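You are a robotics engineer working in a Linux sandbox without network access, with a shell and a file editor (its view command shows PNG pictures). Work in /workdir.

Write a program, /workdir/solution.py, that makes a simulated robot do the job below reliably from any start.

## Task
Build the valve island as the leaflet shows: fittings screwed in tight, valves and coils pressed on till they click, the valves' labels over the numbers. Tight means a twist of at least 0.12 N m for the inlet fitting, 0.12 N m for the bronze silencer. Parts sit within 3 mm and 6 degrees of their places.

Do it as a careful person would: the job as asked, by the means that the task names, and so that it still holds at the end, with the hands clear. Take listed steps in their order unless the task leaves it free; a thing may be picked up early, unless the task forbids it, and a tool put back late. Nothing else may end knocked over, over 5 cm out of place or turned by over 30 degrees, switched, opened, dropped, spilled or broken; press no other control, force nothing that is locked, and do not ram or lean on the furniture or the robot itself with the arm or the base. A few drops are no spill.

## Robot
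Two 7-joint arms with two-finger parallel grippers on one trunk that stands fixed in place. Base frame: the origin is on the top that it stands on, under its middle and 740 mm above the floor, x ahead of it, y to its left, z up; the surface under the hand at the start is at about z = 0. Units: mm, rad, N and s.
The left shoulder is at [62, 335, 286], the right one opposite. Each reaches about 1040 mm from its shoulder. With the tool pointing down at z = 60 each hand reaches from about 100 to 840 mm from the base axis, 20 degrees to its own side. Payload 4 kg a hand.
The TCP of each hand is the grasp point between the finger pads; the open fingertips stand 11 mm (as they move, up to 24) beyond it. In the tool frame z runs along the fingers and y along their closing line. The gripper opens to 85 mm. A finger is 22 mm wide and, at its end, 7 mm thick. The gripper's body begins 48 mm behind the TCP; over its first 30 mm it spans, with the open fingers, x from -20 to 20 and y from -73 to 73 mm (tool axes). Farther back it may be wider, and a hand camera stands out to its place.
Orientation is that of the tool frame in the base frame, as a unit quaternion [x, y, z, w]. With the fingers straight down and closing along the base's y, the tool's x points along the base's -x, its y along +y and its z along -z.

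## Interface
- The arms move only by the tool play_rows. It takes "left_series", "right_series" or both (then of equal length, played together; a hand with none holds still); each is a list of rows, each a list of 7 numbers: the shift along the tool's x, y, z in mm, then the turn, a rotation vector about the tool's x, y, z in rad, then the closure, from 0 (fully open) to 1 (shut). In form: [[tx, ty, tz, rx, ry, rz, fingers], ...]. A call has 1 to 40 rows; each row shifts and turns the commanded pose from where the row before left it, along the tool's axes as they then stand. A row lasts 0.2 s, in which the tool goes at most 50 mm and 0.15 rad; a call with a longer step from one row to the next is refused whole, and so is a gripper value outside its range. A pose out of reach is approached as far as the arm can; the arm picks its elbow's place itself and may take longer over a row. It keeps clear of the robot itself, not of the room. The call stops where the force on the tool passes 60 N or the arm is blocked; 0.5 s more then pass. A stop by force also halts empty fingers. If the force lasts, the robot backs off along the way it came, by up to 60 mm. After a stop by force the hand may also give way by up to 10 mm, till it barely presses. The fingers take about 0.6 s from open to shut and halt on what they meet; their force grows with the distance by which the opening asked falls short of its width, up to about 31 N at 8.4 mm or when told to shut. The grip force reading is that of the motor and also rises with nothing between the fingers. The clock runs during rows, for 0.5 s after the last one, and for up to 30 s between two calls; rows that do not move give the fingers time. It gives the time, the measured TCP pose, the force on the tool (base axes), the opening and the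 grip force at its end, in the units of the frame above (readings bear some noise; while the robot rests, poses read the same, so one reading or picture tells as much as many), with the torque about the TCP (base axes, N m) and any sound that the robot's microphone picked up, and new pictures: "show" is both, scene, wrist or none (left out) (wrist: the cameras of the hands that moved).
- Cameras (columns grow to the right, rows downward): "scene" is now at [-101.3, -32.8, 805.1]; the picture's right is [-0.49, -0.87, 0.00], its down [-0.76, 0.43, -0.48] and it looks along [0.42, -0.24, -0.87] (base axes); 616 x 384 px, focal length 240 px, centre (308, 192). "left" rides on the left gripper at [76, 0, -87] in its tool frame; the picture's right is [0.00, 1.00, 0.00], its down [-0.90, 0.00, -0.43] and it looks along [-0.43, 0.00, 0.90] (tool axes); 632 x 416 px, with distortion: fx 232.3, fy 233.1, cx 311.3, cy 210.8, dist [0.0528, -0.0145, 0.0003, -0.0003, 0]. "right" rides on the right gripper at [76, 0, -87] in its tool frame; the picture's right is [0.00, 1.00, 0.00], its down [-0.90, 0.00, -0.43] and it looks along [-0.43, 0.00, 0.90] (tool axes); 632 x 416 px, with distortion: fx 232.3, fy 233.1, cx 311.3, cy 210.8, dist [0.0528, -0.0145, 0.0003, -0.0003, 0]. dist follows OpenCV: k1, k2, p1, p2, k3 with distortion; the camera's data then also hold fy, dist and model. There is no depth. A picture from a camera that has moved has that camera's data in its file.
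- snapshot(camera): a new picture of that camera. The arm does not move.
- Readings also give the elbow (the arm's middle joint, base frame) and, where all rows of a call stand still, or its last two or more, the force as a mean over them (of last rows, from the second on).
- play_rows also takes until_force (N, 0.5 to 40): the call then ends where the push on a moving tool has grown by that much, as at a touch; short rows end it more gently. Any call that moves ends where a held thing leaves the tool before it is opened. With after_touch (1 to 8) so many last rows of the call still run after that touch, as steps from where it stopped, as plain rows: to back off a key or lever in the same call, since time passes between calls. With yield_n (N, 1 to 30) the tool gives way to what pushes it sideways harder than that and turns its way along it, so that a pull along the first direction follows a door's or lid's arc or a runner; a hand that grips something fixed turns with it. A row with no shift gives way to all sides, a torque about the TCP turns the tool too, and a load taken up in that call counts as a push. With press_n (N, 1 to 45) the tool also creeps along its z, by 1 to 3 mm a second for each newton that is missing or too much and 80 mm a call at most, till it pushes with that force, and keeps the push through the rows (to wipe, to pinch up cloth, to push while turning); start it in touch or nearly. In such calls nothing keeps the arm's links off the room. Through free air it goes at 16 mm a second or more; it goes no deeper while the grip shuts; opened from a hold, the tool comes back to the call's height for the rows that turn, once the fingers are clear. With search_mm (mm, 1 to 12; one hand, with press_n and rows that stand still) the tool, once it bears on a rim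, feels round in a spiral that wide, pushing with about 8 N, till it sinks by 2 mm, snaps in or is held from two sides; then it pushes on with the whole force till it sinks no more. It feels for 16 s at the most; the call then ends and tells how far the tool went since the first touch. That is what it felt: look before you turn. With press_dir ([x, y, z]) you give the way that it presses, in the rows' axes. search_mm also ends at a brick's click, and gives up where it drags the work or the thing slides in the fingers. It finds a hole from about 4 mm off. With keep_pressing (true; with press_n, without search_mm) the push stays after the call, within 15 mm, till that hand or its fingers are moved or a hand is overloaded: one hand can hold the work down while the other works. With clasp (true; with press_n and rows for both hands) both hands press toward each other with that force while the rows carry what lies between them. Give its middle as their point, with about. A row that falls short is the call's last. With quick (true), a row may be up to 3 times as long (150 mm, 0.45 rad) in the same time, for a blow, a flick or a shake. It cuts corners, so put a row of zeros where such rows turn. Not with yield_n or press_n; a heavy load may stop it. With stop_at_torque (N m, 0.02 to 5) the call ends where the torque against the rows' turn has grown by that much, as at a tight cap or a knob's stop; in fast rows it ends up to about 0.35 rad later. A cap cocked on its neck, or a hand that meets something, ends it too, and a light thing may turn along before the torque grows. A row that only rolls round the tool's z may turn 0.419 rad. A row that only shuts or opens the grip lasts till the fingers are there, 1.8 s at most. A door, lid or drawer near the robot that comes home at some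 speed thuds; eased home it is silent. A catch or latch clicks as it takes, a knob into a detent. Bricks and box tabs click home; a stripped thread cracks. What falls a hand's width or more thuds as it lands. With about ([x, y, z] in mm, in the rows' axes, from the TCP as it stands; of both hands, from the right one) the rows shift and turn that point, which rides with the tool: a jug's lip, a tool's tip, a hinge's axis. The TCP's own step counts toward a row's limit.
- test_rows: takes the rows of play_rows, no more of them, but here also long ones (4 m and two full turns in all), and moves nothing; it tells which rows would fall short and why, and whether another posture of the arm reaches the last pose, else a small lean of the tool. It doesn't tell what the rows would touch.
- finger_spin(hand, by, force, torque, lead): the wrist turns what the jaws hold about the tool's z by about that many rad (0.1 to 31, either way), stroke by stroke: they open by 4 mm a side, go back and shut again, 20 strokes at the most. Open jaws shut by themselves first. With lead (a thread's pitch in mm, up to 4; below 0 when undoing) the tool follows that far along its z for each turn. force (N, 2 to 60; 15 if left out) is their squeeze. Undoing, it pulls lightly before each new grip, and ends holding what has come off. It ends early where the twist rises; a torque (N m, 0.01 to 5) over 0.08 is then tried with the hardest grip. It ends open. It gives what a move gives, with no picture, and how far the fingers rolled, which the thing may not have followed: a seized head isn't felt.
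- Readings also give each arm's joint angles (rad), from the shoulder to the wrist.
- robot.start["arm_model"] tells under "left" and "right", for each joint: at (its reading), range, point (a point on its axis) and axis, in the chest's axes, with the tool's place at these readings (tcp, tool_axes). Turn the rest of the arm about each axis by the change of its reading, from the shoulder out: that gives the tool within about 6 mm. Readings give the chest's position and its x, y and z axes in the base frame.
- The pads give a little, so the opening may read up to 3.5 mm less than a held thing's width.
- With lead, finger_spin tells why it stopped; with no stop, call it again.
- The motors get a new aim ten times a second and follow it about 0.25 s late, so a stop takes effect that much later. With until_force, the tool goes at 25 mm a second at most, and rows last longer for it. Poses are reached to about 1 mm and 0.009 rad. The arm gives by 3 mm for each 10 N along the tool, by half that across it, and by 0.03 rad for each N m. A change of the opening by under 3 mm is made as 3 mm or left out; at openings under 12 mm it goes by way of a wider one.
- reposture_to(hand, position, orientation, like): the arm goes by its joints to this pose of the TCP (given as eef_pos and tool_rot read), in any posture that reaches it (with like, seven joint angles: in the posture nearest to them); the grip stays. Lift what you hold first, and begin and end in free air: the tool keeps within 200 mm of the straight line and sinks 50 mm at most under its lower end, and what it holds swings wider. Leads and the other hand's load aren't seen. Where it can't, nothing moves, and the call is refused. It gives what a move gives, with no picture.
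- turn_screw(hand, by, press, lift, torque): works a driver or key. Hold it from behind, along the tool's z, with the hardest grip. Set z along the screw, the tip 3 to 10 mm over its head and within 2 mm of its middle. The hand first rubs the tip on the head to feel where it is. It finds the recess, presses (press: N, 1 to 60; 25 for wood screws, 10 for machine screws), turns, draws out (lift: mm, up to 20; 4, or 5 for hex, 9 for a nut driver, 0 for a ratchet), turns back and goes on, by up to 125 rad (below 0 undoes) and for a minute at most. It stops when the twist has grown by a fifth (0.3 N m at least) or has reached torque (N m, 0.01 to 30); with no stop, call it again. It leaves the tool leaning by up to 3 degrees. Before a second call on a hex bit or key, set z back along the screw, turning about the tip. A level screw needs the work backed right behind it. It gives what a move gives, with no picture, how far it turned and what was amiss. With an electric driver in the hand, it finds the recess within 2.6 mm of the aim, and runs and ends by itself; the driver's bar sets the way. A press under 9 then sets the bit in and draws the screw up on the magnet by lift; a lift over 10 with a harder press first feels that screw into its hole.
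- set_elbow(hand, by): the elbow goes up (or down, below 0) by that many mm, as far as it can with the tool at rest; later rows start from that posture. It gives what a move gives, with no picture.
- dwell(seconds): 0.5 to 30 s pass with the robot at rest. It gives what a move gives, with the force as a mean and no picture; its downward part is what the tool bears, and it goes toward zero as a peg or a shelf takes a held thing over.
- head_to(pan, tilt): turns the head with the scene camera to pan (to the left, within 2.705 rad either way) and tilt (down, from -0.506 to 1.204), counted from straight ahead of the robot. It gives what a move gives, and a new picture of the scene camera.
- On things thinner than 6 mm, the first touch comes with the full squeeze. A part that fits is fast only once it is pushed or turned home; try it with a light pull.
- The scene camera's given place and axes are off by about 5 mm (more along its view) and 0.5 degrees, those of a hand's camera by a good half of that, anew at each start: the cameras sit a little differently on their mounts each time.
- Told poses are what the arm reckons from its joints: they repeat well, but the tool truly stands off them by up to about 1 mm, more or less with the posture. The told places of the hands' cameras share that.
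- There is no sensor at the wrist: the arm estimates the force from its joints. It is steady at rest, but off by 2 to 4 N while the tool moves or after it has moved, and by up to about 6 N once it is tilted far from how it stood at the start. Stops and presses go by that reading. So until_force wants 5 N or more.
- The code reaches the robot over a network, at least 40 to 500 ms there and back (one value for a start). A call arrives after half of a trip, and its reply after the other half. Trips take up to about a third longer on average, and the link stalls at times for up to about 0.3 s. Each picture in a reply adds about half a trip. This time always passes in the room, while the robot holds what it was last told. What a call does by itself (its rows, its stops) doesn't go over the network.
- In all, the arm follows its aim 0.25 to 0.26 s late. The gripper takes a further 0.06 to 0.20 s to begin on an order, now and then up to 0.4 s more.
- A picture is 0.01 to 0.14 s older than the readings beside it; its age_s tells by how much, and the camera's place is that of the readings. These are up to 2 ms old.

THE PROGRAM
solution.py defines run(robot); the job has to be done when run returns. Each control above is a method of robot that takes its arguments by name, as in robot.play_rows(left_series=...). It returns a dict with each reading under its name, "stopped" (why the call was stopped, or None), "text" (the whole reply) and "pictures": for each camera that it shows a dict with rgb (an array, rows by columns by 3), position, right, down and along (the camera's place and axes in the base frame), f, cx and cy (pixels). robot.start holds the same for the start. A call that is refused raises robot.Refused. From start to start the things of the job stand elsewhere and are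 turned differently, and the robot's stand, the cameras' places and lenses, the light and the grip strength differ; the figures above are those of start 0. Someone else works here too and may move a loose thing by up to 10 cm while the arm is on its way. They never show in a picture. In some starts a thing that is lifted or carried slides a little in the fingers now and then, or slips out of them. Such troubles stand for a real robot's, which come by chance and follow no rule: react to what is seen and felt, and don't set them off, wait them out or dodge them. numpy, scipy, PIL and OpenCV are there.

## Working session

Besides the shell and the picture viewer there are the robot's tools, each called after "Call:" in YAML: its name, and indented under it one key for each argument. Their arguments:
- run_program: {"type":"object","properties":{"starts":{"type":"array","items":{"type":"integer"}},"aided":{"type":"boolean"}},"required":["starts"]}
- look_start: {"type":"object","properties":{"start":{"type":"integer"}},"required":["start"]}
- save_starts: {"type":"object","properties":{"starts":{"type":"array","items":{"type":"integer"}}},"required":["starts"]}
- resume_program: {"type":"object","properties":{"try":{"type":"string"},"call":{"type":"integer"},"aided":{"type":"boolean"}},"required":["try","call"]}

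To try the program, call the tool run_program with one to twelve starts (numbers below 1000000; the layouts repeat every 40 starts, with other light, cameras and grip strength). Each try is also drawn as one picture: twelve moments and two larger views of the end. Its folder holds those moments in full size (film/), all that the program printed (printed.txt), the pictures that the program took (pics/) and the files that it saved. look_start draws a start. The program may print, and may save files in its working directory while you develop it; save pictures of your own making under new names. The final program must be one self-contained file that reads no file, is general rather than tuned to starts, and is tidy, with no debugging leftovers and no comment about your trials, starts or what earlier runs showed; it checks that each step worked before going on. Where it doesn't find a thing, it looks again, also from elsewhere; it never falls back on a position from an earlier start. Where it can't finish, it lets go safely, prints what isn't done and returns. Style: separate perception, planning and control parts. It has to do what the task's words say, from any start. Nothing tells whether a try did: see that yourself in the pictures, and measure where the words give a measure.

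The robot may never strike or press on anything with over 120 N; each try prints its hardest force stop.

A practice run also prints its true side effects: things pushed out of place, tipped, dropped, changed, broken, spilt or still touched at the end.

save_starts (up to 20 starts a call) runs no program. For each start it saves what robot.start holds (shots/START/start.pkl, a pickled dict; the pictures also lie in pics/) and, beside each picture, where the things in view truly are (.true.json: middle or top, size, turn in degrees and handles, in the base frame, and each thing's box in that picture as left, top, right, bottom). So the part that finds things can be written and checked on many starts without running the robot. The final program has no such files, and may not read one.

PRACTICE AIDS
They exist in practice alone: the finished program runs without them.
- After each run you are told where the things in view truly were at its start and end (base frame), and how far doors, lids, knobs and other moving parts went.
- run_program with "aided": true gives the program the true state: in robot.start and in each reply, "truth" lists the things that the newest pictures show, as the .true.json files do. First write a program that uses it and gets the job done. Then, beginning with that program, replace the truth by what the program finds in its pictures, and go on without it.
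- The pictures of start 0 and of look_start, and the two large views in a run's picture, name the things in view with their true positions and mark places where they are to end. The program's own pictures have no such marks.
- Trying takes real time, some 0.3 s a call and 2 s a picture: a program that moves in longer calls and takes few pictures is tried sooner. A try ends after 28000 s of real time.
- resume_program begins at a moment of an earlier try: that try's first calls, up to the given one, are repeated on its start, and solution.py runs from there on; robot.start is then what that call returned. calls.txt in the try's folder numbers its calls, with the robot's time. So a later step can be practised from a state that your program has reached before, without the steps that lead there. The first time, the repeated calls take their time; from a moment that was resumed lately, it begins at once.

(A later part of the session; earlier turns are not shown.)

Call:
run_program:
  starts: [80,81,84,87,94,95,116,101,107,6002,6503,6506]
  aided: true

```text
start 80: the program ran to its end; ended at 508 s after 158 calls; force stops 0; side effects: none; picture: runs/026_start80/film.png
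truly, at the start (base frame, mm): red valve middle [501.0, -64.0, 10.0], turned -147.0 degrees; white valve middle [145.0, 79.0, 10.0], turned -86.0 degrees; blue valve middle [165.0, -275.0, 10.0], turned 119.0 degrees; yellow valve middle [362.0, -161.0, 10.0], turned -89.0 degrees; green valve middle [280.0, 12.0, 10.0], turned -117.0 degrees; orange valve middle [110.0, -154.0, 10.0], turned -80.0 degrees; solenoid coil middle [450.0, -368.0, 11.0], turned -94.0 degrees; solenoid coil middle [314.0, -587.0, 11.0], turned 12.0 degrees; solenoid coil middle [553.0, -752.0, 11.0], turned -2.0 degrees; solenoid coil middle [433.0, -424.0, 11.0], turned -157.0 degrees; solenoid coil middle [523.0, -666.0, 11.0], turned 146.0 degrees; solenoid coil middle [413.0, -322.0, 11.0], turned 65.0 degrees; inlet fitting middle [462.0, -486.0, 12.0], turned 109.0 degrees; bronze silencer middle [336.0, -368.0, 11.0], turned -51.0 degrees; bronze silencer middle [350.0, -415.0, 11.0], turned 130.0 degrees; valve island leaflet middle [623.0, -406.0, 133.0], turned -94.0 degrees
truly, at the end (base frame, mm): red valve middle [501.0, -64.0, 10.0], turned -147.0 degrees; white valve middle [145.0, 79.0, 10.0], turned -86.0 degrees; blue valve middle [165.0, -275.0, 10.0], turned 119.0 degrees; yellow valve middle [362.0, -161.0, 10.0], turned -89.0 degrees; green valve middle [280.0, 12.0, 10.0], turned -117.0 degrees; orange valve middle [110.0, -154.0, 10.0], turned -80.0 degrees; solenoid coil middle [64.0, -415.0, 11.0], turned -166.0 degrees; solenoid coil middle [450.0, -368.0, 11.0], turned -94.0 degrees; solenoid coil middle [314.0, -587.0, 11.0], turned 12.0 degrees; solenoid coil middle [553.0, -752.0, 11.0], turned -2.0 degrees; solenoid coil middle [433.0, -424.0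, 11.0], turned -157.0 degrees; solenoid coil middle [523.0, -666.0, 11.0], turned 146.0 degrees; solenoid coil middle [413.0, -322.0, 11.0], turned 65.0 degrees; solenoid coil middle [167.0, -444.0, 11.0], turned 163.0 degrees; inlet fitting middle [265.0, -187.0, 40.0], turned -85.0 degrees; bronze silencer middle [290.0, -473.0, 44.0], turned 135.0 degrees
Gave up: too many setbacks with the silencer 2

start 81: the program ran to its end; ended at 1922 s after 685 calls; force stops 0; side effects: none; picture: runs/026_start81/film.png
truly, at the start (base frame, mm): red valve middle [319.0, 300.0, 10.0], turned -143.0 degrees; white valve middle [169.0, 385.0, 10.0], turned 111.0 degrees; blue valve middle [158.0, 158.0, 24.0], turned 0.0 degrees; yellow valve middle [399.0, 56.0, 10.0], turned 102.0 degrees; green valve middle [395.0, 389.0, 10.0], turned 7.0 degrees; orange valve middle [498.0, 404.0, 10.0], turned -64.0 degrees; solenoid coil middle [-19.0, -211.0, 11.0], turned -104.0 degrees; solenoid coil middle [219.0, -384.0, 11.0], turned 66.0 degrees; solenoid coil middle [205.0, -214.0, 11.0], turned -16.0 degrees; solenoid coil middle [280.0, -248.0, 11.0], turned 145.0 degrees; solenoid coil middle [146.0, -59.0, 11.0], turned 177.0 degrees; solenoid coil middle [307.0, -297.0, 11.0], turned -74.0 degrees; solenoid coil middle [278.0, -81.0, 11.0], turned 128.0 degrees; solenoid coil middle [274.0, -19.0, 11.0], turned 123.0 degrees; solenoid coil middle [315.0, -168.0, 11.0], turned 152.0 degrees; inlet fitting middle [390.0, -22.0, 12.0], turned -41.0 degrees
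truly, at the end (base frame, mm): red valve middle [215.0, 115.0, 54.0], turned -90.0 degrees; white valve middle [215.0, 77.0, 54.0], turned -90.0 degrees; blue valve middle [215.0, 39.0, 54.0], turned -90.0 degrees; yellow valve middle [215.0, 1.0, 54.0], turned -90.0 degrees; green valve middle [215.0, -37.0, 54.0], turned -90.0 degrees; orange valve middle [215.0, -75.0, 54.0], turned -90.0 degrees; solenoid coil middle [242.0, -75.0, 67.0], turned -75.0 degrees; solenoid coil middle [188.0, -75.0, 67.0], turned 34.0 degrees; solenoid coil middle [188.0, 39.0, 67.0], turned -18.0 degrees; solenoid coil middle [242.0, 1.0, 67.0], turned 145.0 degrees; solenoid coil middle [242.0, 115.0, 67.0], turned -92.0 degrees; solenoid coil middle [242.0, -37.0, 67.0], turned -13.0 degrees; solenoid coil middle [242.0, 77.0, 67.0], turned 68.0 degrees; solenoid coil middle [188.0, 115.0, 67.0], turned 63.0 degrees; solenoid coil middle [242.0, 39.0, 67.0], turned 152.0 degrees; inlet fitting middle [215.0, 163.0, 40.0], turned -178.0 degrees
The valve island is built.

start 84: the program ran to its end; ended at 236 s after 96 calls; force stops 0; side effects: none; picture: runs/026_start84/film.png
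truly, at the start (base frame, mm): red valve middle [273.0, 244.0, 24.0], turned -178.0 degrees; white valve middle [84.0, 217.0, 10.0], turned -107.0 degrees; blue valve middle [364.0, 223.0, 10.0], turned 138.0 degrees; yellow valve middle [221.0, 394.0, 10.0], turned -147.0 degrees; green valve middle [266.0, 547.0, 10.0], turned -15.0 degrees; orange valve middle [497.0, 434.0, 10.0], turned -127.0 degrees; solenoid coil middle [229.0, -256.0, 11.0], turned 177.0 degrees; solenoid coil middle [328.0, 83.0, 11.0], turned 133.0 degrees; solenoid coil middle [137.0, -90.0, 11.0], turned 131.0 degrees; solenoid coil middle [142.0, 94.0, 11.0], turned -85.0 degrees; solenoid coil middle [289.0, -299.0, 11.0], turned -177.0 degrees; solenoid coil middle [413.0, 112.0, 11.0], turned 143.0 degrees; solenoid coil middle [258.0, -34.0, 11.0], turned -20.0 degrees; solenoid coil middle [30.0, -164.0, 11.0], turned 157.0 degrees; solenoid coil middle [555.0, -99.0, 11.0], turned 95.0 degrees; inlet fitting middle [-33.0, 89.0, 12.0], turned -9.0 degrees
truly, at the end (base frame, mm): red valve middle [273.0, 244.0, 24.0], turned -178.0 degrees; white valve middle [84.0, 217.0, 10.0], turned -107.0 degrees; blue valve middle [364.0, 223.0, 10.0], turned 138.0 degrees; yellow valve middle [221.0, 394.0, 10.0], turned -147.0 degrees; green valve middle [266.0, 547.0, 10.0], turned -15.0 degrees; orange valve middle [497.0, 434.0, 10.0], turned -127.0 degrees; solenoid coil middle [229.0, -256.0, 11.0], turned 177.0 degrees; solenoid coil middle [328.0, 83.0, 11.0], turned 133.0 degrees; solenoid coil middle [137.0, -90.0, 11.0], turned 131.0 degrees; solenoid coil middle [142.0, 94.0, 11.0], turned -85.0 degrees; solenoid coil middle [289.0, -299.0, 11.0], turned -177.0 degrees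; solenoid coil middle [413.0, 112.0, 11.0], turned 143.0 degrees; solenoid coil middle [258.0, -34.0, 11.0], turned -20.0 degrees; solenoid coil middle [30.0, -164.0, 11.0], turned 157.0 degrees; solenoid coil middle [555.0, -99.0, 11.0], turned 95.0 degrees; inlet fitting middle [-26.0, 206.0, 12.0], turned 89.0 degrees
Gave up: too many setbacks with the inlet fitting

start 87: the program ran to its end; ended at 1795 s after 736 calls; force stops 0; side effects: none; picture: runs/026_start87/film.png
truly, at the start (base frame, mm): red valve middle [346.0, -373.0, 10.0], turned -54.0 degrees; white valve middle [273.0, -111.0, 10.0], turned -96.0 degrees; blue valve middle [422.0, -258.0, 10.0], turned 2.0 degrees; yellow valve middle [207.0, 47.0, 10.0], turned -30.0 degrees; green valve middle [95.0, -241.0, 10.0], turned -173.0 degrees; orange valve middle [73.0, -98.0, 10.0], turned 55.0 degrees; solenoid coil middle [232.0, -857.0, 11.0], turned -30.0 degrees; solenoid coil middle [327.0, -702.0, 11.0], turned -16.0 degrees; solenoid coil middle [590.0, -656.0, 11.0], turned 64.0 degrees; solenoid coil middle [328.0, -532.0, 11.0], turned -112.0 degrees; solenoid coil middle [86.0, -671.0, 11.0], turned 126.0 degrees; solenoid coil middle [491.0, -829.0, 11.0], turned 8.0 degrees; solenoid coil middle [352.0, -584.0, 11.0], turned 94.0 degrees; solenoid coil middle [135.0, -611.0, 11.0], turned -145.0 degrees; solenoid coil middle [328.0, -819.0, 11.0], turned -36.0 degrees; inlet fitting middle [224.0, -787.0, 12.0], turned -6.0 degrees
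truly, at the end (base frame, mm): red valve middle [265.0, -335.0, 54.0], turned -90.0 degrees; white valve middle [265.0, -373.0, 54.0], turned -90.0 degrees; blue valve middle [265.0, -411.0, 54.0], turned -90.0 degrees; yellow valve middle [265.0, -449.0, 54.0], turned -90.0 degrees; green valve middle [265.0, -487.0, 54.0], turned -90.0 degrees; orange valve middle [265.0, -525.0, 54.0], turned -90.0 degrees; solenoid coil middle [292.0, -525.0, 67.0], turned 27.0 degrees; solenoid coil middle [292.0, -411.0, 67.0], turned 44.0 degrees; solenoid coil middle [292.0, -487.0, 67.0], turned 93.0 degrees; solenoid coil middle [292.0, -335.0, 67.0], turned -82.0 degrees; solenoid coil middle [238.0, -411.0, 67.0], turned 154.0 degrees; solenoid coil middle [238.0, -525.0, 67.0], turned -112.0 degrees; solenoid coil middle [238.0, -335.0, 67.0], turned 65.0 degrees; solenoid coil middle [292.0, -373.0, 67.0], turned -146.0 degrees; solenoid coil middle [292.0, -449.0, 67.0], turned -37.0 degrees; inlet fitting middle [265.0, -287.0, 40.0], turned -1.0 degrees
The valve island is built.

start 94: the program ran to its end; ended at 618 s after 181 calls; force stops 0; side effects: none; picture: runs/026_start94/film.png
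truly, at the start (base frame, mm): red valve middle [243.0, 315.0, 10.0], turned 69.0 degrees; white valve middle [60.0, 154.0, 10.0], turned 135.0 degrees; blue valve middle [464.0, 400.0, 10.0], turned -173.0 degrees; yellow valve middle [369.0, 58.0, 10.0], turned 147.0 degrees; green valve middle [384.0, 245.0, 10.0], turned 85.0 degrees; orange valve middle [351.0, 357.0, 10.0], turned 42.0 degrees; solenoid coil middle [44.0, -96.0, 11.0], turned 110.0 degrees; solenoid coil middle [320.0, -249.0, 11.0], turned -129.0 degrees; solenoid coil middle [270.0, -341.0, 11.0], turned 40.0 degrees; solenoid coil middle [273.0, -165.0, 11.0], turned -70.0 degrees; solenoid coil middle [525.0, -397.0, 11.0], turned -135.0 degrees; solenoid coil middle [290.0, -443.0, 11.0], turned -107.0 degrees; solenoid coil middle [238.0, -386.0, 11.0], turned 32.0 degrees; solenoid coil middle [77.0, 35.0, 11.0], turned 110.0 degrees; solenoid coil middle [244.0, -284.0, 11.0], turned 74.0 degrees; inlet fitting middle [183.0, -264.0, 12.0], turned 150.0 degrees
truly, at the end (base frame, mm): red valve middle [243.0, 315.0, 10.0], turned 69.0 degrees; white valve middle [60.0, 154.0, 10.0], turned 135.0 degrees; blue valve middle [464.0, 400.0, 10.0], turned -173.0 degrees; yellow valve middle [369.0, 58.0, 10.0], turned 147.0 degrees; green valve middle [384.0, 245.0, 10.0], turned 85.0 degrees; orange valve middle [351.0, 357.0, 10.0], turned 42.0 degrees; solenoid coil middle [44.0, -96.0, 11.0], turned 110.0 degrees; solenoid coil middle [320.0, -249.0, 11.0], turned -129.0 degrees; solenoid coil middle [270.0, -341.0, 11.0], turned 40.0 degrees; solenoid coil middle [273.0, -165.0, 11.0], turned -70.0 degrees; solenoid coil middle [525.0, -397.0, 11.0], turned -135.0 degrees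; solenoid coil middle [290.0, -443.0, 11.0], turned -107.0 degrees; solenoid coil middle [238.0, -386.0, 11.0], turned 32.0 degrees; solenoid coil middle [77.0, 35.0, 11.0], turned 110.0 degrees; solenoid coil middle [244.0, -284.0, 11.0], turned 74.0 degrees; inlet fitting middle [215.0, 113.0, 40.0], turned -139.0 degrees
Gave up: too many setbacks with the silencer 2

start 95: the program ran to its end; ended at 1690 s after 796 calls; force stops 0; side effects: none; picture: runs/026_start95/film.png
truly, at the start (base frame, mm): red valve middle [86.0, 64.0, 10.0], turned -40.0 degrees; white valve middle [248.0, 385.0, 10.0], turned 145.0 degrees; yellow valve middle [403.0, 356.0, 10.0], turned -87.0 degrees; green valve middle [428.0, 175.0, 10.0], turned -30.0 degrees; orange valve middle [74.0, 217.0, 10.0], turned -134.0 degrees; solenoid coil middle [182.0, 2.0, 11.0], turned -42.0 degrees; solenoid coil middle [295.0, -254.0, 11.0], turned -102.0 degrees; solenoid coil middle [360.0, -43.0, 11.0], turned 71.0 degrees; solenoid coil middle [191.0, -306.0, 11.0], turned 43.0 degrees; solenoid coil middle [102.0, -107.0, 11.0], turned 137.0 degrees; solenoid coil middle [291.0, -300.0, 11.0], turned 94.0 degrees; solenoid coil middle [332.0, 27.0, 11.0], turned -19.0 degrees; solenoid coil middle [365.0, -212.0, 11.0], turned 146.0 degrees; solenoid coil middle [400.0, -5.0, 11.0], turned 0.0 degrees; inlet fitting middle [347.0, 78.0, 12.0], turned 101.0 degrees; bronze silencer middle [106.0, -208.0, 11.0], turned 179.0 degrees
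truly, at the end (base frame, mm): red valve middle [265.0, 115.0, 54.0], turned -90.0 degrees; white valve middle [265.0, 77.0, 54.0], turned -90.0 degrees; blue valve middle [265.0, 39.0, 54.0], turned -90.0 degrees; yellow valve middle [265.0, 1.0, 54.0], turned -90.0 degrees; green valve middle [265.0, -37.0, 54.0], turned -90.0 degrees; orange valve middle [265.0, -75.0, 54.0], turned -90.0 degrees; solenoid coil middle [238.0, 115.0, 67.0], turned -70.0 degrees; solenoid coil middle [292.0, -37.0, 67.0], turned -73.0 degrees; solenoid coil middle [292.0, 1.0, 67.0], turned 92.0 degrees; solenoid coil middle [238.0, -75.0, 67.0], turned 74.0 degrees; solenoid coil middle [292.0, 39.0, 67.0], turned -165.0 degrees; solenoid coil middle [292.0, -75.0, 67.0], turned 155.0 degrees; solenoid coil middle [292.0, 115.0, 67.0], turned -19.0 degrees; solenoid coil middle [238.0, 39.0, 67.0], turned 113.0 degrees; solenoid coil middle [292.0, 77.0, 67.0], turned 0.0 degrees; inlet fitting middle [265.0, 163.0, 40.0], turned -28.0 degrees
The valve island is built.

start 116: the program ran to its end; ended at 1909 s after 869 calls; force stops 0; side effects: none; picture: runs/026_start116/film.png
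truly, at the start (base frame, mm): red valve middle [417.0, -145.0, 10.0], turned 94.0 degrees; white valve middle [112.0, 123.0, 10.0], turned 32.0 degrees; blue valve middle [163.0, -117.0, 10.0], turned 14.0 degrees; yellow valve middle [111.0, -16.0, 10.0], turned 12.0 degrees; green valve middle [475.0, 200.0, 10.0], turned -167.0 degrees; orange valve middle [351.0, 44.0, 10.0], turned -159.0 degrees; solenoid coil middle [542.0, -503.0, 11.0], turned 77.0 degrees; solenoid coil middle [333.0, -412.0, 11.0], turned 20.0 degrees; solenoid coil middle [323.0, -331.0, 11.0], turned 171.0 degrees; solenoid coil middle [393.0, -602.0, 11.0], turned -34.0 degrees; solenoid coil middle [454.0, -346.0, 11.0], turned -123.0 degrees; solenoid coil middle [66.0, -498.0, 11.0], turned 2.0 degrees; solenoid coil middle [195.0, -292.0, 11.0], turned 98.0 degrees; solenoid coil middle [109.0, -269.0, 11.0], turned -4.0 degrees; solenoid coil middle [486.0, -507.0, 11.0], turned 149.0 degrees; inlet fitting middle [501.0, -653.0, 12.0], turned 163.0 degrees
truly, at the end (base frame, mm): red valve middle [265.0, -135.0, 54.0], turned -90.0 degrees; white valve middle [265.0, -173.0, 54.0], turned -90.0 degrees; blue valve middle [265.0, -211.0, 54.0], turned -90.0 degrees; yellow valve middle [265.0, -249.0, 54.0], turned -90.0 degrees; green valve middle [265.0, -287.0, 54.0], turned -90.0 degrees; orange valve middle [265.0, -325.0, 54.0], turned -90.0 degrees; solenoid coil middle [292.0, -325.0, 67.0], turned 136.0 degrees; solenoid coil middle [238.0, -211.0, 67.0], turned 80.0 degrees; solenoid coil middle [292.0, -135.0, 67.0], turned 172.0 degrees; solenoid coil middle [238.0, -325.0, 67.0], turned 56.0 degrees; solenoid coil middle [292.0, -211.0, 67.0], turned -160.0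 degrees; solenoid coil middle [292.0, -249.0, 67.0], turned 123.0 degrees; solenoid coil middle [238.0, -135.0, 67.0], turned 98.0 degrees; solenoid coil middle [292.0, -173.0, 67.0], turned 24.0 degrees; solenoid coil middle [292.0, -287.0, 67.0], turned -90.0 degrees; inlet fitting middle [265.0, -87.0, 40.0], turned -85.0 degrees
The valve island is built.

start 101: the program ran to its end; ended at 1912 s after 729 calls; force stops 0; side effects: none; picture: runs/026_start101/film.png
truly, at the start (base frame, mm): red valve middle [491.0, 290.0, 10.0], turned 142.0 degrees; white valve middle [59.0, 113.0, 10.0], turned 11.0 degrees; blue valve middle [75.0, -155.0, 10.0], turned 8.0 degrees; yellow valve middle [221.0, 302.0, 10.0], turned 158.0 degrees; green valve middle [131.0, -6.0, 10.0], turned -55.0 degrees; orange valve middle [309.0, 148.0, 10.0], turned 76.0 degrees; solenoid coil middle [323.0, 43.0, 11.0], turned 100.0 degrees; solenoid coil middle [157.0, -173.0, 11.0], turned 167.0 degrees; solenoid coil middle [48.0, -251.0, 11.0], turned -17.0 degrees; solenoid coil middle [398.0, -140.0, 11.0], turned -10.0 degrees; solenoid coil middle [224.0, -351.0, 11.0], turned -4.0 degrees; solenoid coil middle [368.0, -517.0, 11.0], turned 45.0 degrees; solenoid coil middle [340.0, -241.0, 11.0], turned 101.0 degrees; solenoid coil middle [317.0, -19.0, 11.0], turned 121.0 degrees; solenoid coil middle [400.0, -233.0, 11.0], turned -24.0 degrees; inlet fitting middle [168.0, -305.0, 12.0], turned 52.0 degrees
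truly, at the end (base frame, mm): red valve middle [215.0, 15.0, 54.0], turned -90.0 degrees; white valve middle [215.0, -23.0, 54.0], turned -90.0 degrees; blue valve middle [215.0, -61.0, 54.0], turned -90.0 degrees; yellow valve middle [215.0, -99.0, 54.0], turned -90.0 degrees; green valve middle [215.0, -137.0, 54.0], turned -90.0 degrees; orange valve middle [215.0, -175.0, 54.0], turned -90.0 degrees; solenoid coil middle [242.0, -23.0, 67.0], turned 99.0 degrees; solenoid coil middle [242.0, 15.0, 67.0], turned -162.0 degrees; solenoid coil middle [242.0, -99.0, 67.0], turned 163.0 degrees; solenoid coil middle [242.0, -61.0, 67.0], turned -11.0 degrees; solenoid coil middle [242.0, -175.0, 67.0], turned 26.0 degrees; solenoid coil middle [188.0, -175.0, 67.0], turned -165.0 degrees; solenoid coil middle [188.0, -61.0, 67.0], turned 131.0 degrees; solenoid coil middle [188.0, 15.0, 67.0], turned 121.0 degrees; solenoid coil middle [242.0, -137.0, 67.0], turned -52.0 degrees; inlet fitting middle [215.0, 63.0, 40.0], turned 79.0 degrees
The valve island is built.

start 107: the program ran to its end; ended at 2498 s after 1062 calls; force stops 1, the hardest at 60 N; side effects: none; picture: runs/026_start107/film.png
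truly, at the start (base frame, mm): red valve middle [386.0, 29.0, 10.0], turned 0.0 degrees; white valve middle [201.0, 204.0, 10.0], turned 117.0 degrees; blue valve middle [164.0, -52.0, 10.0], turned -124.0 degrees; yellow valve middle [160.0, 341.0, 10.0], turned 115.0 degrees; green valve middle [457.0, 259.0, 10.0], turned 25.0 degrees; orange valve middle [61.0, 168.0, 10.0], turned -106.0 degrees; solenoid coil middle [215.0, -443.0, 11.0], turned 102.0 degrees; solenoid coil middle [305.0, -391.0, 11.0], turned -28.0 degrees; solenoid coil middle [409.0, -154.0, 11.0], turned -15.0 degrees; solenoid coil middle [104.0, -186.0, 11.0], turned 120.0 degrees; solenoid coil middle [183.0, -375.0, 11.0], turned -132.0 degrees; solenoid coil middle [359.0, -334.0, 11.0], turned 133.0 degrees; solenoid coil middle [431.0, -73.0, 11.0], turned -4.0 degrees; solenoid coil middle [211.0, -212.0, 11.0], turned -106.0 degrees; solenoid coil middle [338.0, -229.0, 11.0], turned 69.0 degrees; inlet fitting middle [259.0, -293.0, 12.0], turned -90.0 degrees
truly, at the end (base frame, mm): red valve middle [265.0, 65.0, 54.0], turned -90.0 degrees; white valve middle [265.0, 27.0, 54.0], turned -90.0 degrees; blue valve middle [265.0, -11.0, 54.0], turned -90.0 degrees; yellow valve middle [265.0, -49.0, 54.0], turned -90.0 degrees; green valve middle [265.0, -87.0, 54.0], turned -90.0 degrees; orange valve middle [265.0, -125.0, 54.0], turned -90.0 degrees; solenoid coil middle [238.0, -125.0, 67.0], turned 72.0 degrees; solenoid coil middle [292.0, -87.0, 67.0], turned -57.0 degrees; solenoid coil middle [292.0, 27.0, 67.0], turned 47.0 degrees; solenoid coil middle [238.0, -11.0, 67.0], turned 147.0 degrees; solenoid coil middle [292.0, -125.0, 67.0], turned -132.0 degrees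; solenoid coil middle [292.0, -49.0, 67.0], turned 102.0 degrees; solenoid coil middle [238.0, 65.0, 67.0], turned 57.0 degrees; solenoid coil middle [292.0, 65.0, 67.0], turned -170.0 degrees; solenoid coil middle [292.0, -11.0, 67.0], turned 128.0 degrees; inlet fitting middle [265.0, 113.0, 40.0], turned 169.0 degrees
The valve island is built.

start 6002: the program crashed; ended at 77 s after 23 calls; force stops 0; side effects: none; picture: runs/026_start6002/film.png
truly, at the start (base frame, mm): red valve middle [362.0, 125.0, 10.0], turned 76.0 degrees; white valve middle [259.0, 302.0, 10.0], turned 31.0 degrees; blue valve middle [116.0, 163.0, 10.0], turned -143.0 degrees; yellow valve middle [437.0, -82.0, 10.0], turned 128.0 degrees; green valve middle [113.0, 20.0, 10.0], turned -115.0 degrees; orange valve middle [444.0, 343.0, 10.0], turned 109.0 degrees; solenoid coil middle [334.0, 22.0, 11.0], turned 132.0 degrees; solenoid coil middle [355.0, -427.0, 11.0], turned 22.0 degrees; solenoid coil middle [125.0, -86.0, 11.0], turned -147.0 degrees; solenoid coil middle [437.0, 25.0, 11.0], turned -41.0 degrees; solenoid coil middle [171.0, -88.0, 11.0], turned -62.0 degrees; solenoid coil middle [526.0, -331.0, 11.0], turned -1.0 degrees; solenoid coil middle [192.0, -37.0, 11.0], turned 72.0 degrees; solenoid coil middle [260.0, -252.0, 11.0], turned -168.0 degrees; solenoid coil middle [368.0, -217.0, 11.0], turned -68.0 degrees; inlet fitting middle [214.0, -317.0, 12.0], turned -62.0 degrees
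truly, at the end (base frame, mm): red valve middle [362.0, 125.0, 10.0], turned 76.0 degrees; white valve middle [259.0, 302.0, 10.0], turned 31.0 degrees; blue valve middle [116.0, 163.0, 10.0], turned -143.0 degrees; yellow valve middle [437.0, -82.0, 10.0], turned 128.0 degrees; green valve middle [113.0, 20.0, 10.0], turned -115.0 degrees; orange valve middle [444.0, 343.0, 10.0], turned 109.0 degrees; solenoid coil middle [334.0, 22.0, 11.0], turned 132.0 degrees; solenoid coil middle [355.0, -427.0, 11.0], turned 22.0 degrees; solenoid coil middle [125.0, -86.0, 11.0], turned -147.0 degrees; solenoid coil middle [437.0, 25.0, 11.0], turned -41.0 degrees; solenoid coil middle [171.0, -88.0, 11.0], turned -62.0 degrees; solenoid coil middle [526.0, -331.0, 11.0], turned -1.0 degrees; solenoid coil middle [192.0, -37.0, 11.0], turned 72.0 degrees; solenoid coil middle [260.0, -252.0, 11.0], turned -168.0 degrees; solenoid coil middle [368.0, -217.0, 11.0], turned -68.0 degrees; inlet fitting middle [214.0, -317.0, 12.0], turned -62.0 degrees
Traceback (most recent call last):
  File "solution.py", line 2410, in run
    try: _run(robot)
         ~~~~^^^^^^^
  File "solution.py", line 2339, in run
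    job.build()
    ~~~~~~~~~^^
  File "solution.py", line 2326, in build
    self.fill(seat)
    ~~~~~~~~~^^^^^^
  File "solution.py", line 2421, in fill
    try: _fill(self,seat)
         ~~~~~^^^^^^^^^^^
  File "solution.py", line 2313, in fill
    self.advance(seat)
    ~~~~~~~~~~~~^^^^^^
  File "solution.py", line 2290, in advance
    errand = not part.is_vetted and part.kind is not seat.kind and planner.gets_hemmed_in(part) and planner.removal(part)
                                                                   ~~~~~~~~~~~~~~~~~~~~~~^^^^^^
  File "solution.py", line 2382, in g
    r=f(*a,**k)
  File "solution.py", line 1751, in gets_hemmed_in
    turn_comes = max(k for k, seat in enumerate(SEATS) if seat.kind is part.kind)
ValueError: max() iterable argument is empty

start 6503: the program crashed; ended at 71 s after 25 calls; force stops 0; side effects: none; picture: runs/026_start6503/film.png
truly, at the start (base frame, mm): red valve middle [387.0, 134.0, 10.0], turned 119.0 degrees; white valve middle [161.0, 432.0, 10.0], turned 26.0 degrees; blue valve middle [138.0, 77.0, 10.0], turned 148.0 degrees; yellow valve middle [550.0, 261.0, 10.0], turned 64.0 degrees; green valve middle [299.0, 410.0, 10.0], turned -26.0 degrees; orange valve middle [167.0, 182.0, 10.0], turned 134.0 degrees; solenoid coil middle [110.0, -45.0, 11.0], turned -78.0 degrees; solenoid coil middle [395.0, 42.0, 11.0], turned 42.0 degrees; solenoid coil middle [325.0, -66.0, 11.0], turned -71.0 degrees; solenoid coil middle [273.0, -471.0, 11.0], turned -25.0 degrees; solenoid coil middle [186.0, -149.0, 11.0], turned -120.0 degrees; solenoid coil middle [357.0, -328.0, 11.0], turned -5.0 degrees; solenoid coil middle [482.0, -260.0, 11.0], turned 144.0 degrees; solenoid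 coil middle [338.0, -285.0, 11.0], turned -94.0 degrees; solenoid coil middle [444.0, -416.0, 11.0], turned 14.0 degrees; inlet fitting middle [375.0, -18.0, 12.0], turned 85.0 degrees
truly, at the end (base frame, mm): red valve middle [387.0, 134.0, 10.0], turned 119.0 degrees; white valve middle [161.0, 432.0, 10.0], turned 26.0 degrees; blue valve middle [138.0, 77.0, 10.0], turned 148.0 degrees; yellow valve middle [550.0, 261.0, 10.0], turned 64.0 degrees; green valve middle [299.0, 410.0, 10.0], turned -26.0 degrees; orange valve middle [167.0, 182.0, 10.0], turned 134.0 degrees; solenoid coil middle [110.0, -45.0, 11.0], turned -78.0 degrees; solenoid coil middle [395.0, 42.0, 11.0], turned 42.0 degrees; solenoid coil middle [325.0, -66.0, 11.0], turned -71.0 degrees; solenoid coil middle [273.0, -471.0, 11.0], turned -25.0 degrees; solenoid coil middle [186.0, -149.0, 11.0], turned -120.0 degrees; solenoid coil middle [357.0, -328.0, 11.0], turned -5.0 degrees; solenoid coil middle [482.0, -260.0, 11.0], turned 144.0 degrees; solenoid coil middle [338.0, -285.0, 11.0], turned -94.0 degrees; solenoid coil middle [444.0, -416.0, 11.0], turned 14.0 degrees; inlet fitting middle [375.0, -18.0, 12.0], turned 85.0 degrees
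Traceback (most recent call last):
  File "solution.py", line 2410, in run
    try: _run(robot)
         ~~~~^^^^^^^
  File "solution.py", line 2339, in run
    job.build()
    ~~~~~~~~~^^
  File "solution.py", line 2326, in build
    self.fill(seat)
    ~~~~~~~~~^^^^^^
  File "solution.py", line 2421, in fill
    try: _fill(self,seat)
         ~~~~~^^^^^^^^^^^
  File "solution.py", line 2313, in fill
    self.advance(seat)
    ~~~~~~~~~~~~^^^^^^
  File "solution.py", line 2290, in advance
    errand = not part.is_vetted and part.kind is not seat.kind and planner.gets_hemmed_in(part) and planner.removal(part)
                                                                   ~~~~~~~~~~~~~~~~~~~~~~^^^^^^
  File "solution.py", line 2382, in g
    r=f(*a,**k)
  File "solution.py", line 1751, in gets_hemmed_in
    turn_comes = max(k for k, seat in enumerate(SEATS) if seat.kind is part.kind)
ValueError: max() iterable argument is empty

start 6506: the program crashed; ended at 139 s after 46 calls; force stops 0; side effects: none; picture: runs/026_start6506/film.png
truly, at the start (base frame, mm): red valve middle [392.0, 318.0, 10.0], turned -81.0 degrees; white valve middle [332.0, 150.0, 10.0], turned 94.0 degrees; blue valve middle [379.0, 51.0, 10.0], turned 72.0 degrees; yellow valve middle [186.0, 441.0, 10.0], turned -158.0 degrees; green valve middle [459.0, 440.0, 10.0], turned 30.0 degrees; orange valve middle [53.0, 217.0, 10.0], turned -111.0 degrees; solenoid coil middle [350.0, -171.0, 11.0], turned -26.0 degrees; solenoid coil middle [96.0, 88.0, 11.0], turned -143.0 degrees; solenoid coil middle [127.0, -198.0, 11.0], turned 43.0 degrees; solenoid coil middle [335.0, -336.0, 11.0], turned -57.0 degrees; solenoid coil middle [261.0, -102.0, 11.0], turned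 74.0 degrees; solenoid coil middle [518.0, -331.0, 11.0], turned -173.0 degrees; solenoid coil middle [458.0, -38.0, 11.0], turned -105.0 degrees; solenoid coil middle [500.0, -110.0, 11.0], turned -4.0 degrees; solenoid coil middle [370.0, -27.0, 11.0], turned -119.0 degrees; inlet fitting middle [406.0, 136.0, 12.0], turned -175.0 degrees
truly, at the end (base frame, mm): red valve middle [392.0, 318.0, 10.0], turned -81.0 degrees; white valve middle [332.0, 150.0, 10.0], turned 94.0 degrees; blue valve middle [379.0, 51.0, 10.0], turned 72.0 degrees; green valve middle [459.0, 440.0, 10.0], turned 30.0 degrees; orange valve middle [53.0, 217.0, 10.0], turned -111.0 degrees; solenoid coil middle [350.0, -171.0, 11.0], turned -26.0 degrees; solenoid coil middle [96.0, 88.0, 11.0], turned -143.0 degrees; solenoid coil middle [127.0, -198.0, 11.0], turned 43.0 degrees; solenoid coil middle [335.0, -336.0, 11.0], turned -57.0 degrees; solenoid coil middle [261.0, -102.0, 11.0], turned 74.0 degrees; solenoid coil middle [518.0, -331.0, 11.0], turned -173.0 degrees; solenoid coil middle [458.0, -38.0, 11.0], turned -105.0 degrees; solenoid coil middle [500.0, -110.0, 11.0], turned -4.0 degrees; solenoid coil middle [370.0, -27.0, 11.0], turned -119.0 degrees; inlet fitting middle [406.0, 136.0, 12.0], turned -175.0 degrees; bronze silencer middle [218.0, -349.0, 11.0], turned 127.0 degrees
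Traceback (most recent call last):
  File "solution.py", line 2410, in run
    try: _run(robot)
         ~~~~^^^^^^^
  File "solution.py", line 2339, in run
    job.build()
    ~~~~~~~~~^^
  File "solution.py", line 2326, in build
    self.fill(seat)
    ~~~~~~~~~^^^^^^
  File "solution.py", line 2421, in fill
    try: _fill(self,seat)
         ~~~~~^^^^^^^^^^^
  File "solution.py", line 2313, in fill
    self.advance(seat)
    ~~~~~~~~~~~~^^^^^^
  File "solution.py", line 2290, in advance
    errand = not part.is_vetted and part.kind is not seat.kind and planner.gets_hemmed_in(part) and planner.removal(part)
                                                                   ~~~~~~~~~~~~~~~~~~~~~~^^^^^^
  File "solution.py", line 2382, in g
    r=f(*a,**k)
  File "solution.py", line 1751, in gets_hemmed_in
    turn_comes = max(k for k, seat in enumerate(SEATS) if seat.kind is part.kind)
ValueError: max() iterable argument is empty
```

```bash
cd /workdir; for s in 80 81 84 87 94 95 116 101 107; do echo "== $s $(tail -1 runs/026_start$s/log.txt) $(grep -c TAKE runs/026_start$s/log.txt) takes"; grep ">> Setback\|HEMMED\|FALLEN" runs/026_start$s/log.txt | cut -c1-110 | uniq -c; done
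```

```text
== 80 END cpu 55 5 takes
     24 >> Setback: no place was found for the silencer
== 81 END cpu 183 32 takes
      1 >> Setback: the green valve wants another grasp
== 84 END cpu 55 1 takes
     24 >> Setback: no place was found for the inlet fitting
== 87 END cpu 171 36 takes
      1 >> Setback: the silencer is not between the fingers
      1 >> Setback: no place was found for the silencer
      1 >> Setback: the silencer wants another grasp
      1 >> Setback: the yellow valve wants another grasp
== 94 END cpu 74 6 takes
     24 >> Setback: no place was found for the silencer
== 95 END cpu 196 40 takes
      1 >> Setback: the inlet fitting is not between the fingers
      1 >> Setback: the silencer is not where it was
      1 >> Setback: the right hand fell short: stopped in row 4 (right hand): the held thing left the tool; the comman
      1 >> Setback: the left hand fell short: stopped in row 5 (left hand): the held thing left the tool; the commande
      3 >> Setback: the left arm did not reach its posture: stopped (left hand): the held thing left the tool; the com
      1 >> Setback: the coil is not where it was
== 116 END cpu 209 42 takes
      1 >> Setback: the right arm did not reach its posture: stopped (right hand): the held thing left the tool; the c
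      1 >> Setback: the silencer is not between the fingers
      1 >> Setback: the left arm did not reach its posture: stopped (left hand): the held thing left the tool; the com
      1 >> Setback: the yellow valve wants another grasp
      1 >> Setback: the right arm did not reach its posture: stopped (right hand): the held thing left the tool; the c
      1 >> Setback: the right hand fell short: stopped in row 4 (right hand): the held thing left the tool; the comman
      1 >> Setback: the right arm did not reach its posture: stopped (right hand): the held thing left the tool; the c
      1 >> Setback: the right hand fell short: stopped in row 4 (right hand): the held thing left the tool; the comman
      1 >> Setback: the coil wants another grasp
== 101 END cpu 198 34 takes
      1 >> Setback: the inlet fitting is not where it was
      1 >> Setback: the green valve wants another grasp
      1 >> Setback: no green valve can be brought to its seat
      1 >> Setback: the right hand fell short: out of reach
== 107 END cpu 292 51 takes
      1 >> Setback: the inlet fitting is not between the fingers
      1 >> Setback: the left arm did not reach its posture: stopped (left hand): the force on the tool passed its limi
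      1 >> Setback: the inlet fitting is not between the fingers
      1     FALLEN inlet fitting [ 265.9 -114.9   45. ] []
      1     FALLEN inlet fitting [265.1  55.1  45. ] [('[269.7 119.6  30.3] z[-0.14, -0.21, 0.97] x94', 0.28)]
      1 >> Setback: the right arm did not reach its posture: stopped (right hand): the held thing left the tool; the c
      1 >> Setback: the silencer wants another grasp
      1 >> Setback: the right arm did not reach its posture: stopped (right hand): the held thing left the tool; the c
      1 >> Setback: the right hand fell short: stopped in row 4 (right hand): the held thing left the tool; the comman
      1 >> Setback: the red valve wants another grasp
      1 >> Setback: the left arm did not reach its posture: stopped (left hand): the held thing left the tool; the com
      1 >> Setback: the coil wants another grasp
```

```bash
cd /workdir && wc -l dev/*.py && ls runs | tail -30 && head -c 6000 runs/026_start80/log.txt
```

```text
    31 dev/e1.py
    39 dev/e2.py
    24 dev/e3.py
     9 dev/e4.py
    23 dev/e5.py
    22 dev/e6.py
    30 dev/g1.py
   114 dev/p0_basics.py
   143 dev/p1_shapes.py
   253 dev/p2_things.py
   451 dev/p3_view.py
   324 dev/p4_bench.py
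   475 dev/p5_plan.py
   171 dev/p6_control.py
   413 dev/p7_job.py
    44 dev/x0.py
    67 dev/x1.py
    83 dev/z_debug.py
  2716 total
019_start4010
019_start4011
019_start4016
020_start2008
021_start57
021_start58
021_start59
021_start60
021_start61
021_start62
021_start63
021_start64
021_start65
021_start67
022_start1002
023_start1002
024_start1002
025_start1002
026_start101
026_start107
026_start116
026_start6002
026_start6503
026_start6506
026_start80
026_start81
026_start84
026_start87
026_start94
026_start95
  1 2 play l [451.1 -89.1 316.5] w 85.1 F [0.1, 0.5, 0.0]
  2 5 repo l [577.3 291.1 340. ] w 85.1 F [0.2, 1.2, -0.2]
  3 8 repo l [418.  617.1 356.4] w 85.1 F [0.7, 0.8, -0.8]
  4 12 repo l [-128.2  601.   360.4] w 85.1 F [-0.7, 1.1, -0.3]
  5 13 play r [ 501.4 -559.9  343.4] w 85.1 F [-0.6, -0.6, -0.9]
  6 17 repo r [ 156.2 -734.7  355. ] w 85.1 F [0.1, -2.0, -1.0]
  7 20 repo r [-128.7 -600.9  359.9] w 85.1 F [0.4, -3.3, -0.4]
  10 27 repo r [ 188.3 -580.2  343.8] w 85.1 F [0.4, -1.7, -0.9]
  11 31 repo r [ 295.6 -330.2  337.3] w 85.1 F [0.7, -2.2, -2.3]
  12 33 play r [ 294.9 -330.8  177.1] w 85.1 F [0.2, -0.5, 1.0]
  13 view r [ 380.2 -382.7  228.4] cpu 4
  14 38 repo r [ 279.2 -269.3  177.1] w 85.1 F [-0.9, -3.0, -0.1]
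  15 view r [ 331.3 -184.5  229. ] cpu 6
    found [('coil', 'u', [412.0, -323.0], 0.71), ('coil', 'u', [449.0, -370.0], 0.71), ('coil', 'u', [431.0, -426.0], 0.61), ('blue valve', 'l', [163.0, -275.0], 0.58), ('silencer', 'l', [349.0, -416.0], 0.5), ('orange valve', 'l', [107.0, -153.0], 0.48), ('silencer', 'l', [334.0, -369.0], 0.47), ('coil', 'u', [163.0, -447.0], 0.46)] doubted []
  16 45 repo r [ 357.9 -159.8  212.1] w 85.1 F [-1.9, -1.6, -1.3]
  17 view r [397.9 -95.3 294.8] cpu 11
    found [('green valve', 'l', [278.0, 12.0], 0.68), ('yellow valve', 'l', [360.0, -162.0], 0.4)] doubted []
  18 49 play r [ 357.6 -160.3  252.4] w 85.1 F [-0.8, -0.7, -1.3]
  19 53 repo r [ 427.8 -570.3  372. ] w 85.1 F [-0.2, 0.4, -1.2]
  20 55 play r [ 427.9 -570.7  210.9] w 85.1 F [0.5, 1.0, -0.8]
  21 view r [ 467.9 -506.2  293.7] cpu 14
    found [('inlet fitting', 'l', [461.0, -485.0], 0.64), ('coil', 'u', [551.0, -752.0], 0.54), ('coil', 'u', [522.0, -666.0], 0.52), ('coil', 'u', [313.0, -587.0], 0.49)] doubted []
  22 60 play r [ 427.1 -569.9  372.1] w 85.1 F [1.7, -0.4, -2.0]
  23 65 repo r [497.4 -59.8 371.5] w 85.1 F [1.2, -2.6, -0.8]
  24 67 play r [498.  -60.6 211.4] w 85.1 F [-1.6, -1.6, -0.3]
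  25 view r [538.3   3.9 294. ] cpu 18
    found [('red valve', 'l', [499.0, -64.0], 0.67)] doubted []
  26 71 repo r [137.6  59.4 212.1] w 85.1 F [1.0, -1.5, 0.7]
  27 view r [177.8 123.9 294.8] cpu 19
    found [('white valve', 'l', [144.0, 78.0], 0.59)] doubted []
  28 77 repo r [ 386.1 -305.   216.4] w 85.1 F [-0.8, 0.8, -1.1]
  29 81 repo r [ 147.8 -569.8  211.8] w 85.1 F [1.0, -1.3, -2.0]
  30 view r [ 183.5 -636.9  294.4] cpu 21
    found [('coil', 'u', [146.0, -564.0], 0.54), ('coil', 'u', [64.0, -412.0], 0.47)] doubted []
SURVEY missing [] rack True t 80.8
TAKE inlet fitting [ 466.7 -502.3   11.5] z[-0.32, 0.95, 0.0] x-161 right tool [ 457.3 -474.2   29.1] z[0.13, -0.4, -0.91] x109 w 23 7 -> upright [ 428.3 -673.4    4. ] label inf cpu 25
  32 87 play r [ 147.9 -569.8  211.7] w 30.0 F [1.1, -1.2, -1.8]
  33 91 repo r [ 449.2 -447.6   88.1] w 30.0 F [0.0, -3.1, 1.2]
  34 view r [ 418.4 -348.4  130.8] cpu 25
  35 93 play r [ 450.1 -456.9   71.8] w 30.0 F [-1.9, 1.1, 0.9]
  36 97 play r [ 457.2 -475.6   29.1] w 30.0 F [-0.5, 0.1, -1.5] {'until_force': 7}
  37 98 play r [ 457.2 -475.4   28.8] w 22.8 F [-0.3, -0.2, -1.5]
  38 99 play r [ 456.9 -475.8   94.1] w 22.8 F [0.5, -0.1, -1.8]
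  39 102 play r [ 456.5 -476.   334.5] w 22.8 F [1.3, 0.8, -4.3]
  40 107 repo r [ 412.6 -682.1   98.5] w 22.8 F [-1.2, -0.7, 1.0]
  41 view r [ 376.9 -705.5  202.3] cpu 27
    in hand [-0.2  0.  -0.7] tip 0 paint 0.61 edge 0.44 share 1.00
    place off [1.  1.3 0. ]
PUT inlet fitting [ 429.3 -672.1    4. ] z[0.0, 0.0, 1.0] x-150 tool [ 413.7 -677.7   33.9] z[0.85, 0.31, -0.42] x20 None
  42 109 play r [ 413.9 -677.6   87.1] w 22.8 F [-2.9, -3.4, 1.2]
  43 110 play r [ 413.4 -677.8   55.8] w 22.8 F [-2.1, -2.2, 0.6]
  44 112 play r [ 413.8 -678.1   35. ] w 22.8 F [-0.8, -3.0, 3.5] {'until_force': 7} stopped in row 7 (right hand): the force on the tool changed by as much as was asked; the commanded pose now lies on the row's lin
  45 113 play r [ 413.8 -677.9   35. ] w 22.8 F [-1.1, -2.0, 7.1] {'until_force': 7}
  46 115 play r [ 413.8 -677.9   35. ] w 29.7 F [-2.1, -1.1, 1.0]
  47 117 play r [ 358.2 -697.    60. ] w 29.7 F [0.7, -0.2, -0.2]
  48 view r [ 319.7 -713.6  164.1] cpu 29
TAKE inlet fitting [ 430. -672.    4.] z[0.0, 0.0, 1.0] x-68 right tool [ 430.  -672.    39.2] z[0.0, 0.0, -1.0] x90 w 23 16 -> seat [ 264.1 -188.6   22. ] label inf cpu 30
  50 120 play r [ 358.3 -697.    60. ] w 38.9 F [-0.7, 0.8, -0.9]
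  51 121 play r [ 358.9 -696.9  220.2] w 38.9 F [0.0, -0.5, -0.4]
  52 124 repo r [ 430.1 -672.   104.6] w 38.9 F [-0.9, 1.0, -1.2]
  53 view r [ 432.6 -596.4  187.5] cpu 30
  54 126 play r [ 428.5 -674.5   87.1] w 38.9 F [-0.3, -1.6, -0.4]
  55 129 play r [ 428.6 -674.2   38.6] w 38.9 F [0.6, -2.3, 1.7] {'until_force': 7}
  56 130 play r [ 429.  -674.2   39.7] w 22.8 F [-0.7, -2.6, -0.2]
  57 132 play r [ 428.8 -673.8  104.8] w 22.8 F [-1.2, -0.4, -2.5]
  58 134 repo r [ 330.9 -518.3  179.8] w 22.8 F [0.0, -1.2, -0.9]
  59 137 repo r [ 264.2 -188.1  122.3] w 22.8 F [0.3, -1.7, -0.4]
  60 view r [ 196.8 -223.6  204.7] cpu 31
    in hand [-0.1 -0.1 -0.3] tip -0 paint 0.76 edge 0.53 share 0.99
    place off [1.2 0.  0. ]
PUT inlet fitting [ 265.3 -188.6   22. ] z[0.0, 0.0, 1.0] x120 tool [ 265.5 -188.5   57.4] z[-0.0, 0.0, -1.0] x160 inlet fitting
  61 142 play r [ 265.4 -188.6  110.4] w 22.8 F [-2.0, 0.2, -1.9]
  62 143 play r [ 265.7 -188.2   79.4] w 22.8 F [-0.9, -1.2, 0.0]
  63 145 play r [ 265.8 -187.9   61.7] w 22.8 F [2.0, 0.0, 1.5] {'until_force': 7} stopped in row 7 (right hand): the force on the tool changed by as much as was asked; the commanded pose now lies on the row's lin
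  64 146 play r [ 265.7 -187.9   61.7] w 22.8 F [1.3, 0.1, 1.3] {'until_force': 7} stopped in row 2 (right hand): the force on the tool changed by as much as was asked; the commanded pose now lies on the row's lin
  65 147 play r [ 265.5 -188.8   61.7] w 29.7 F [-1.4, -0.4, -0.4]
  66 148 play r [ 265.5 -188.8   61.7] w 29.7 F [-1.4, -0.4, -0.3]
  67 213 fing r [ 264.6 -186.5   57.3] w 34.3 F [-2.8, 0.
```

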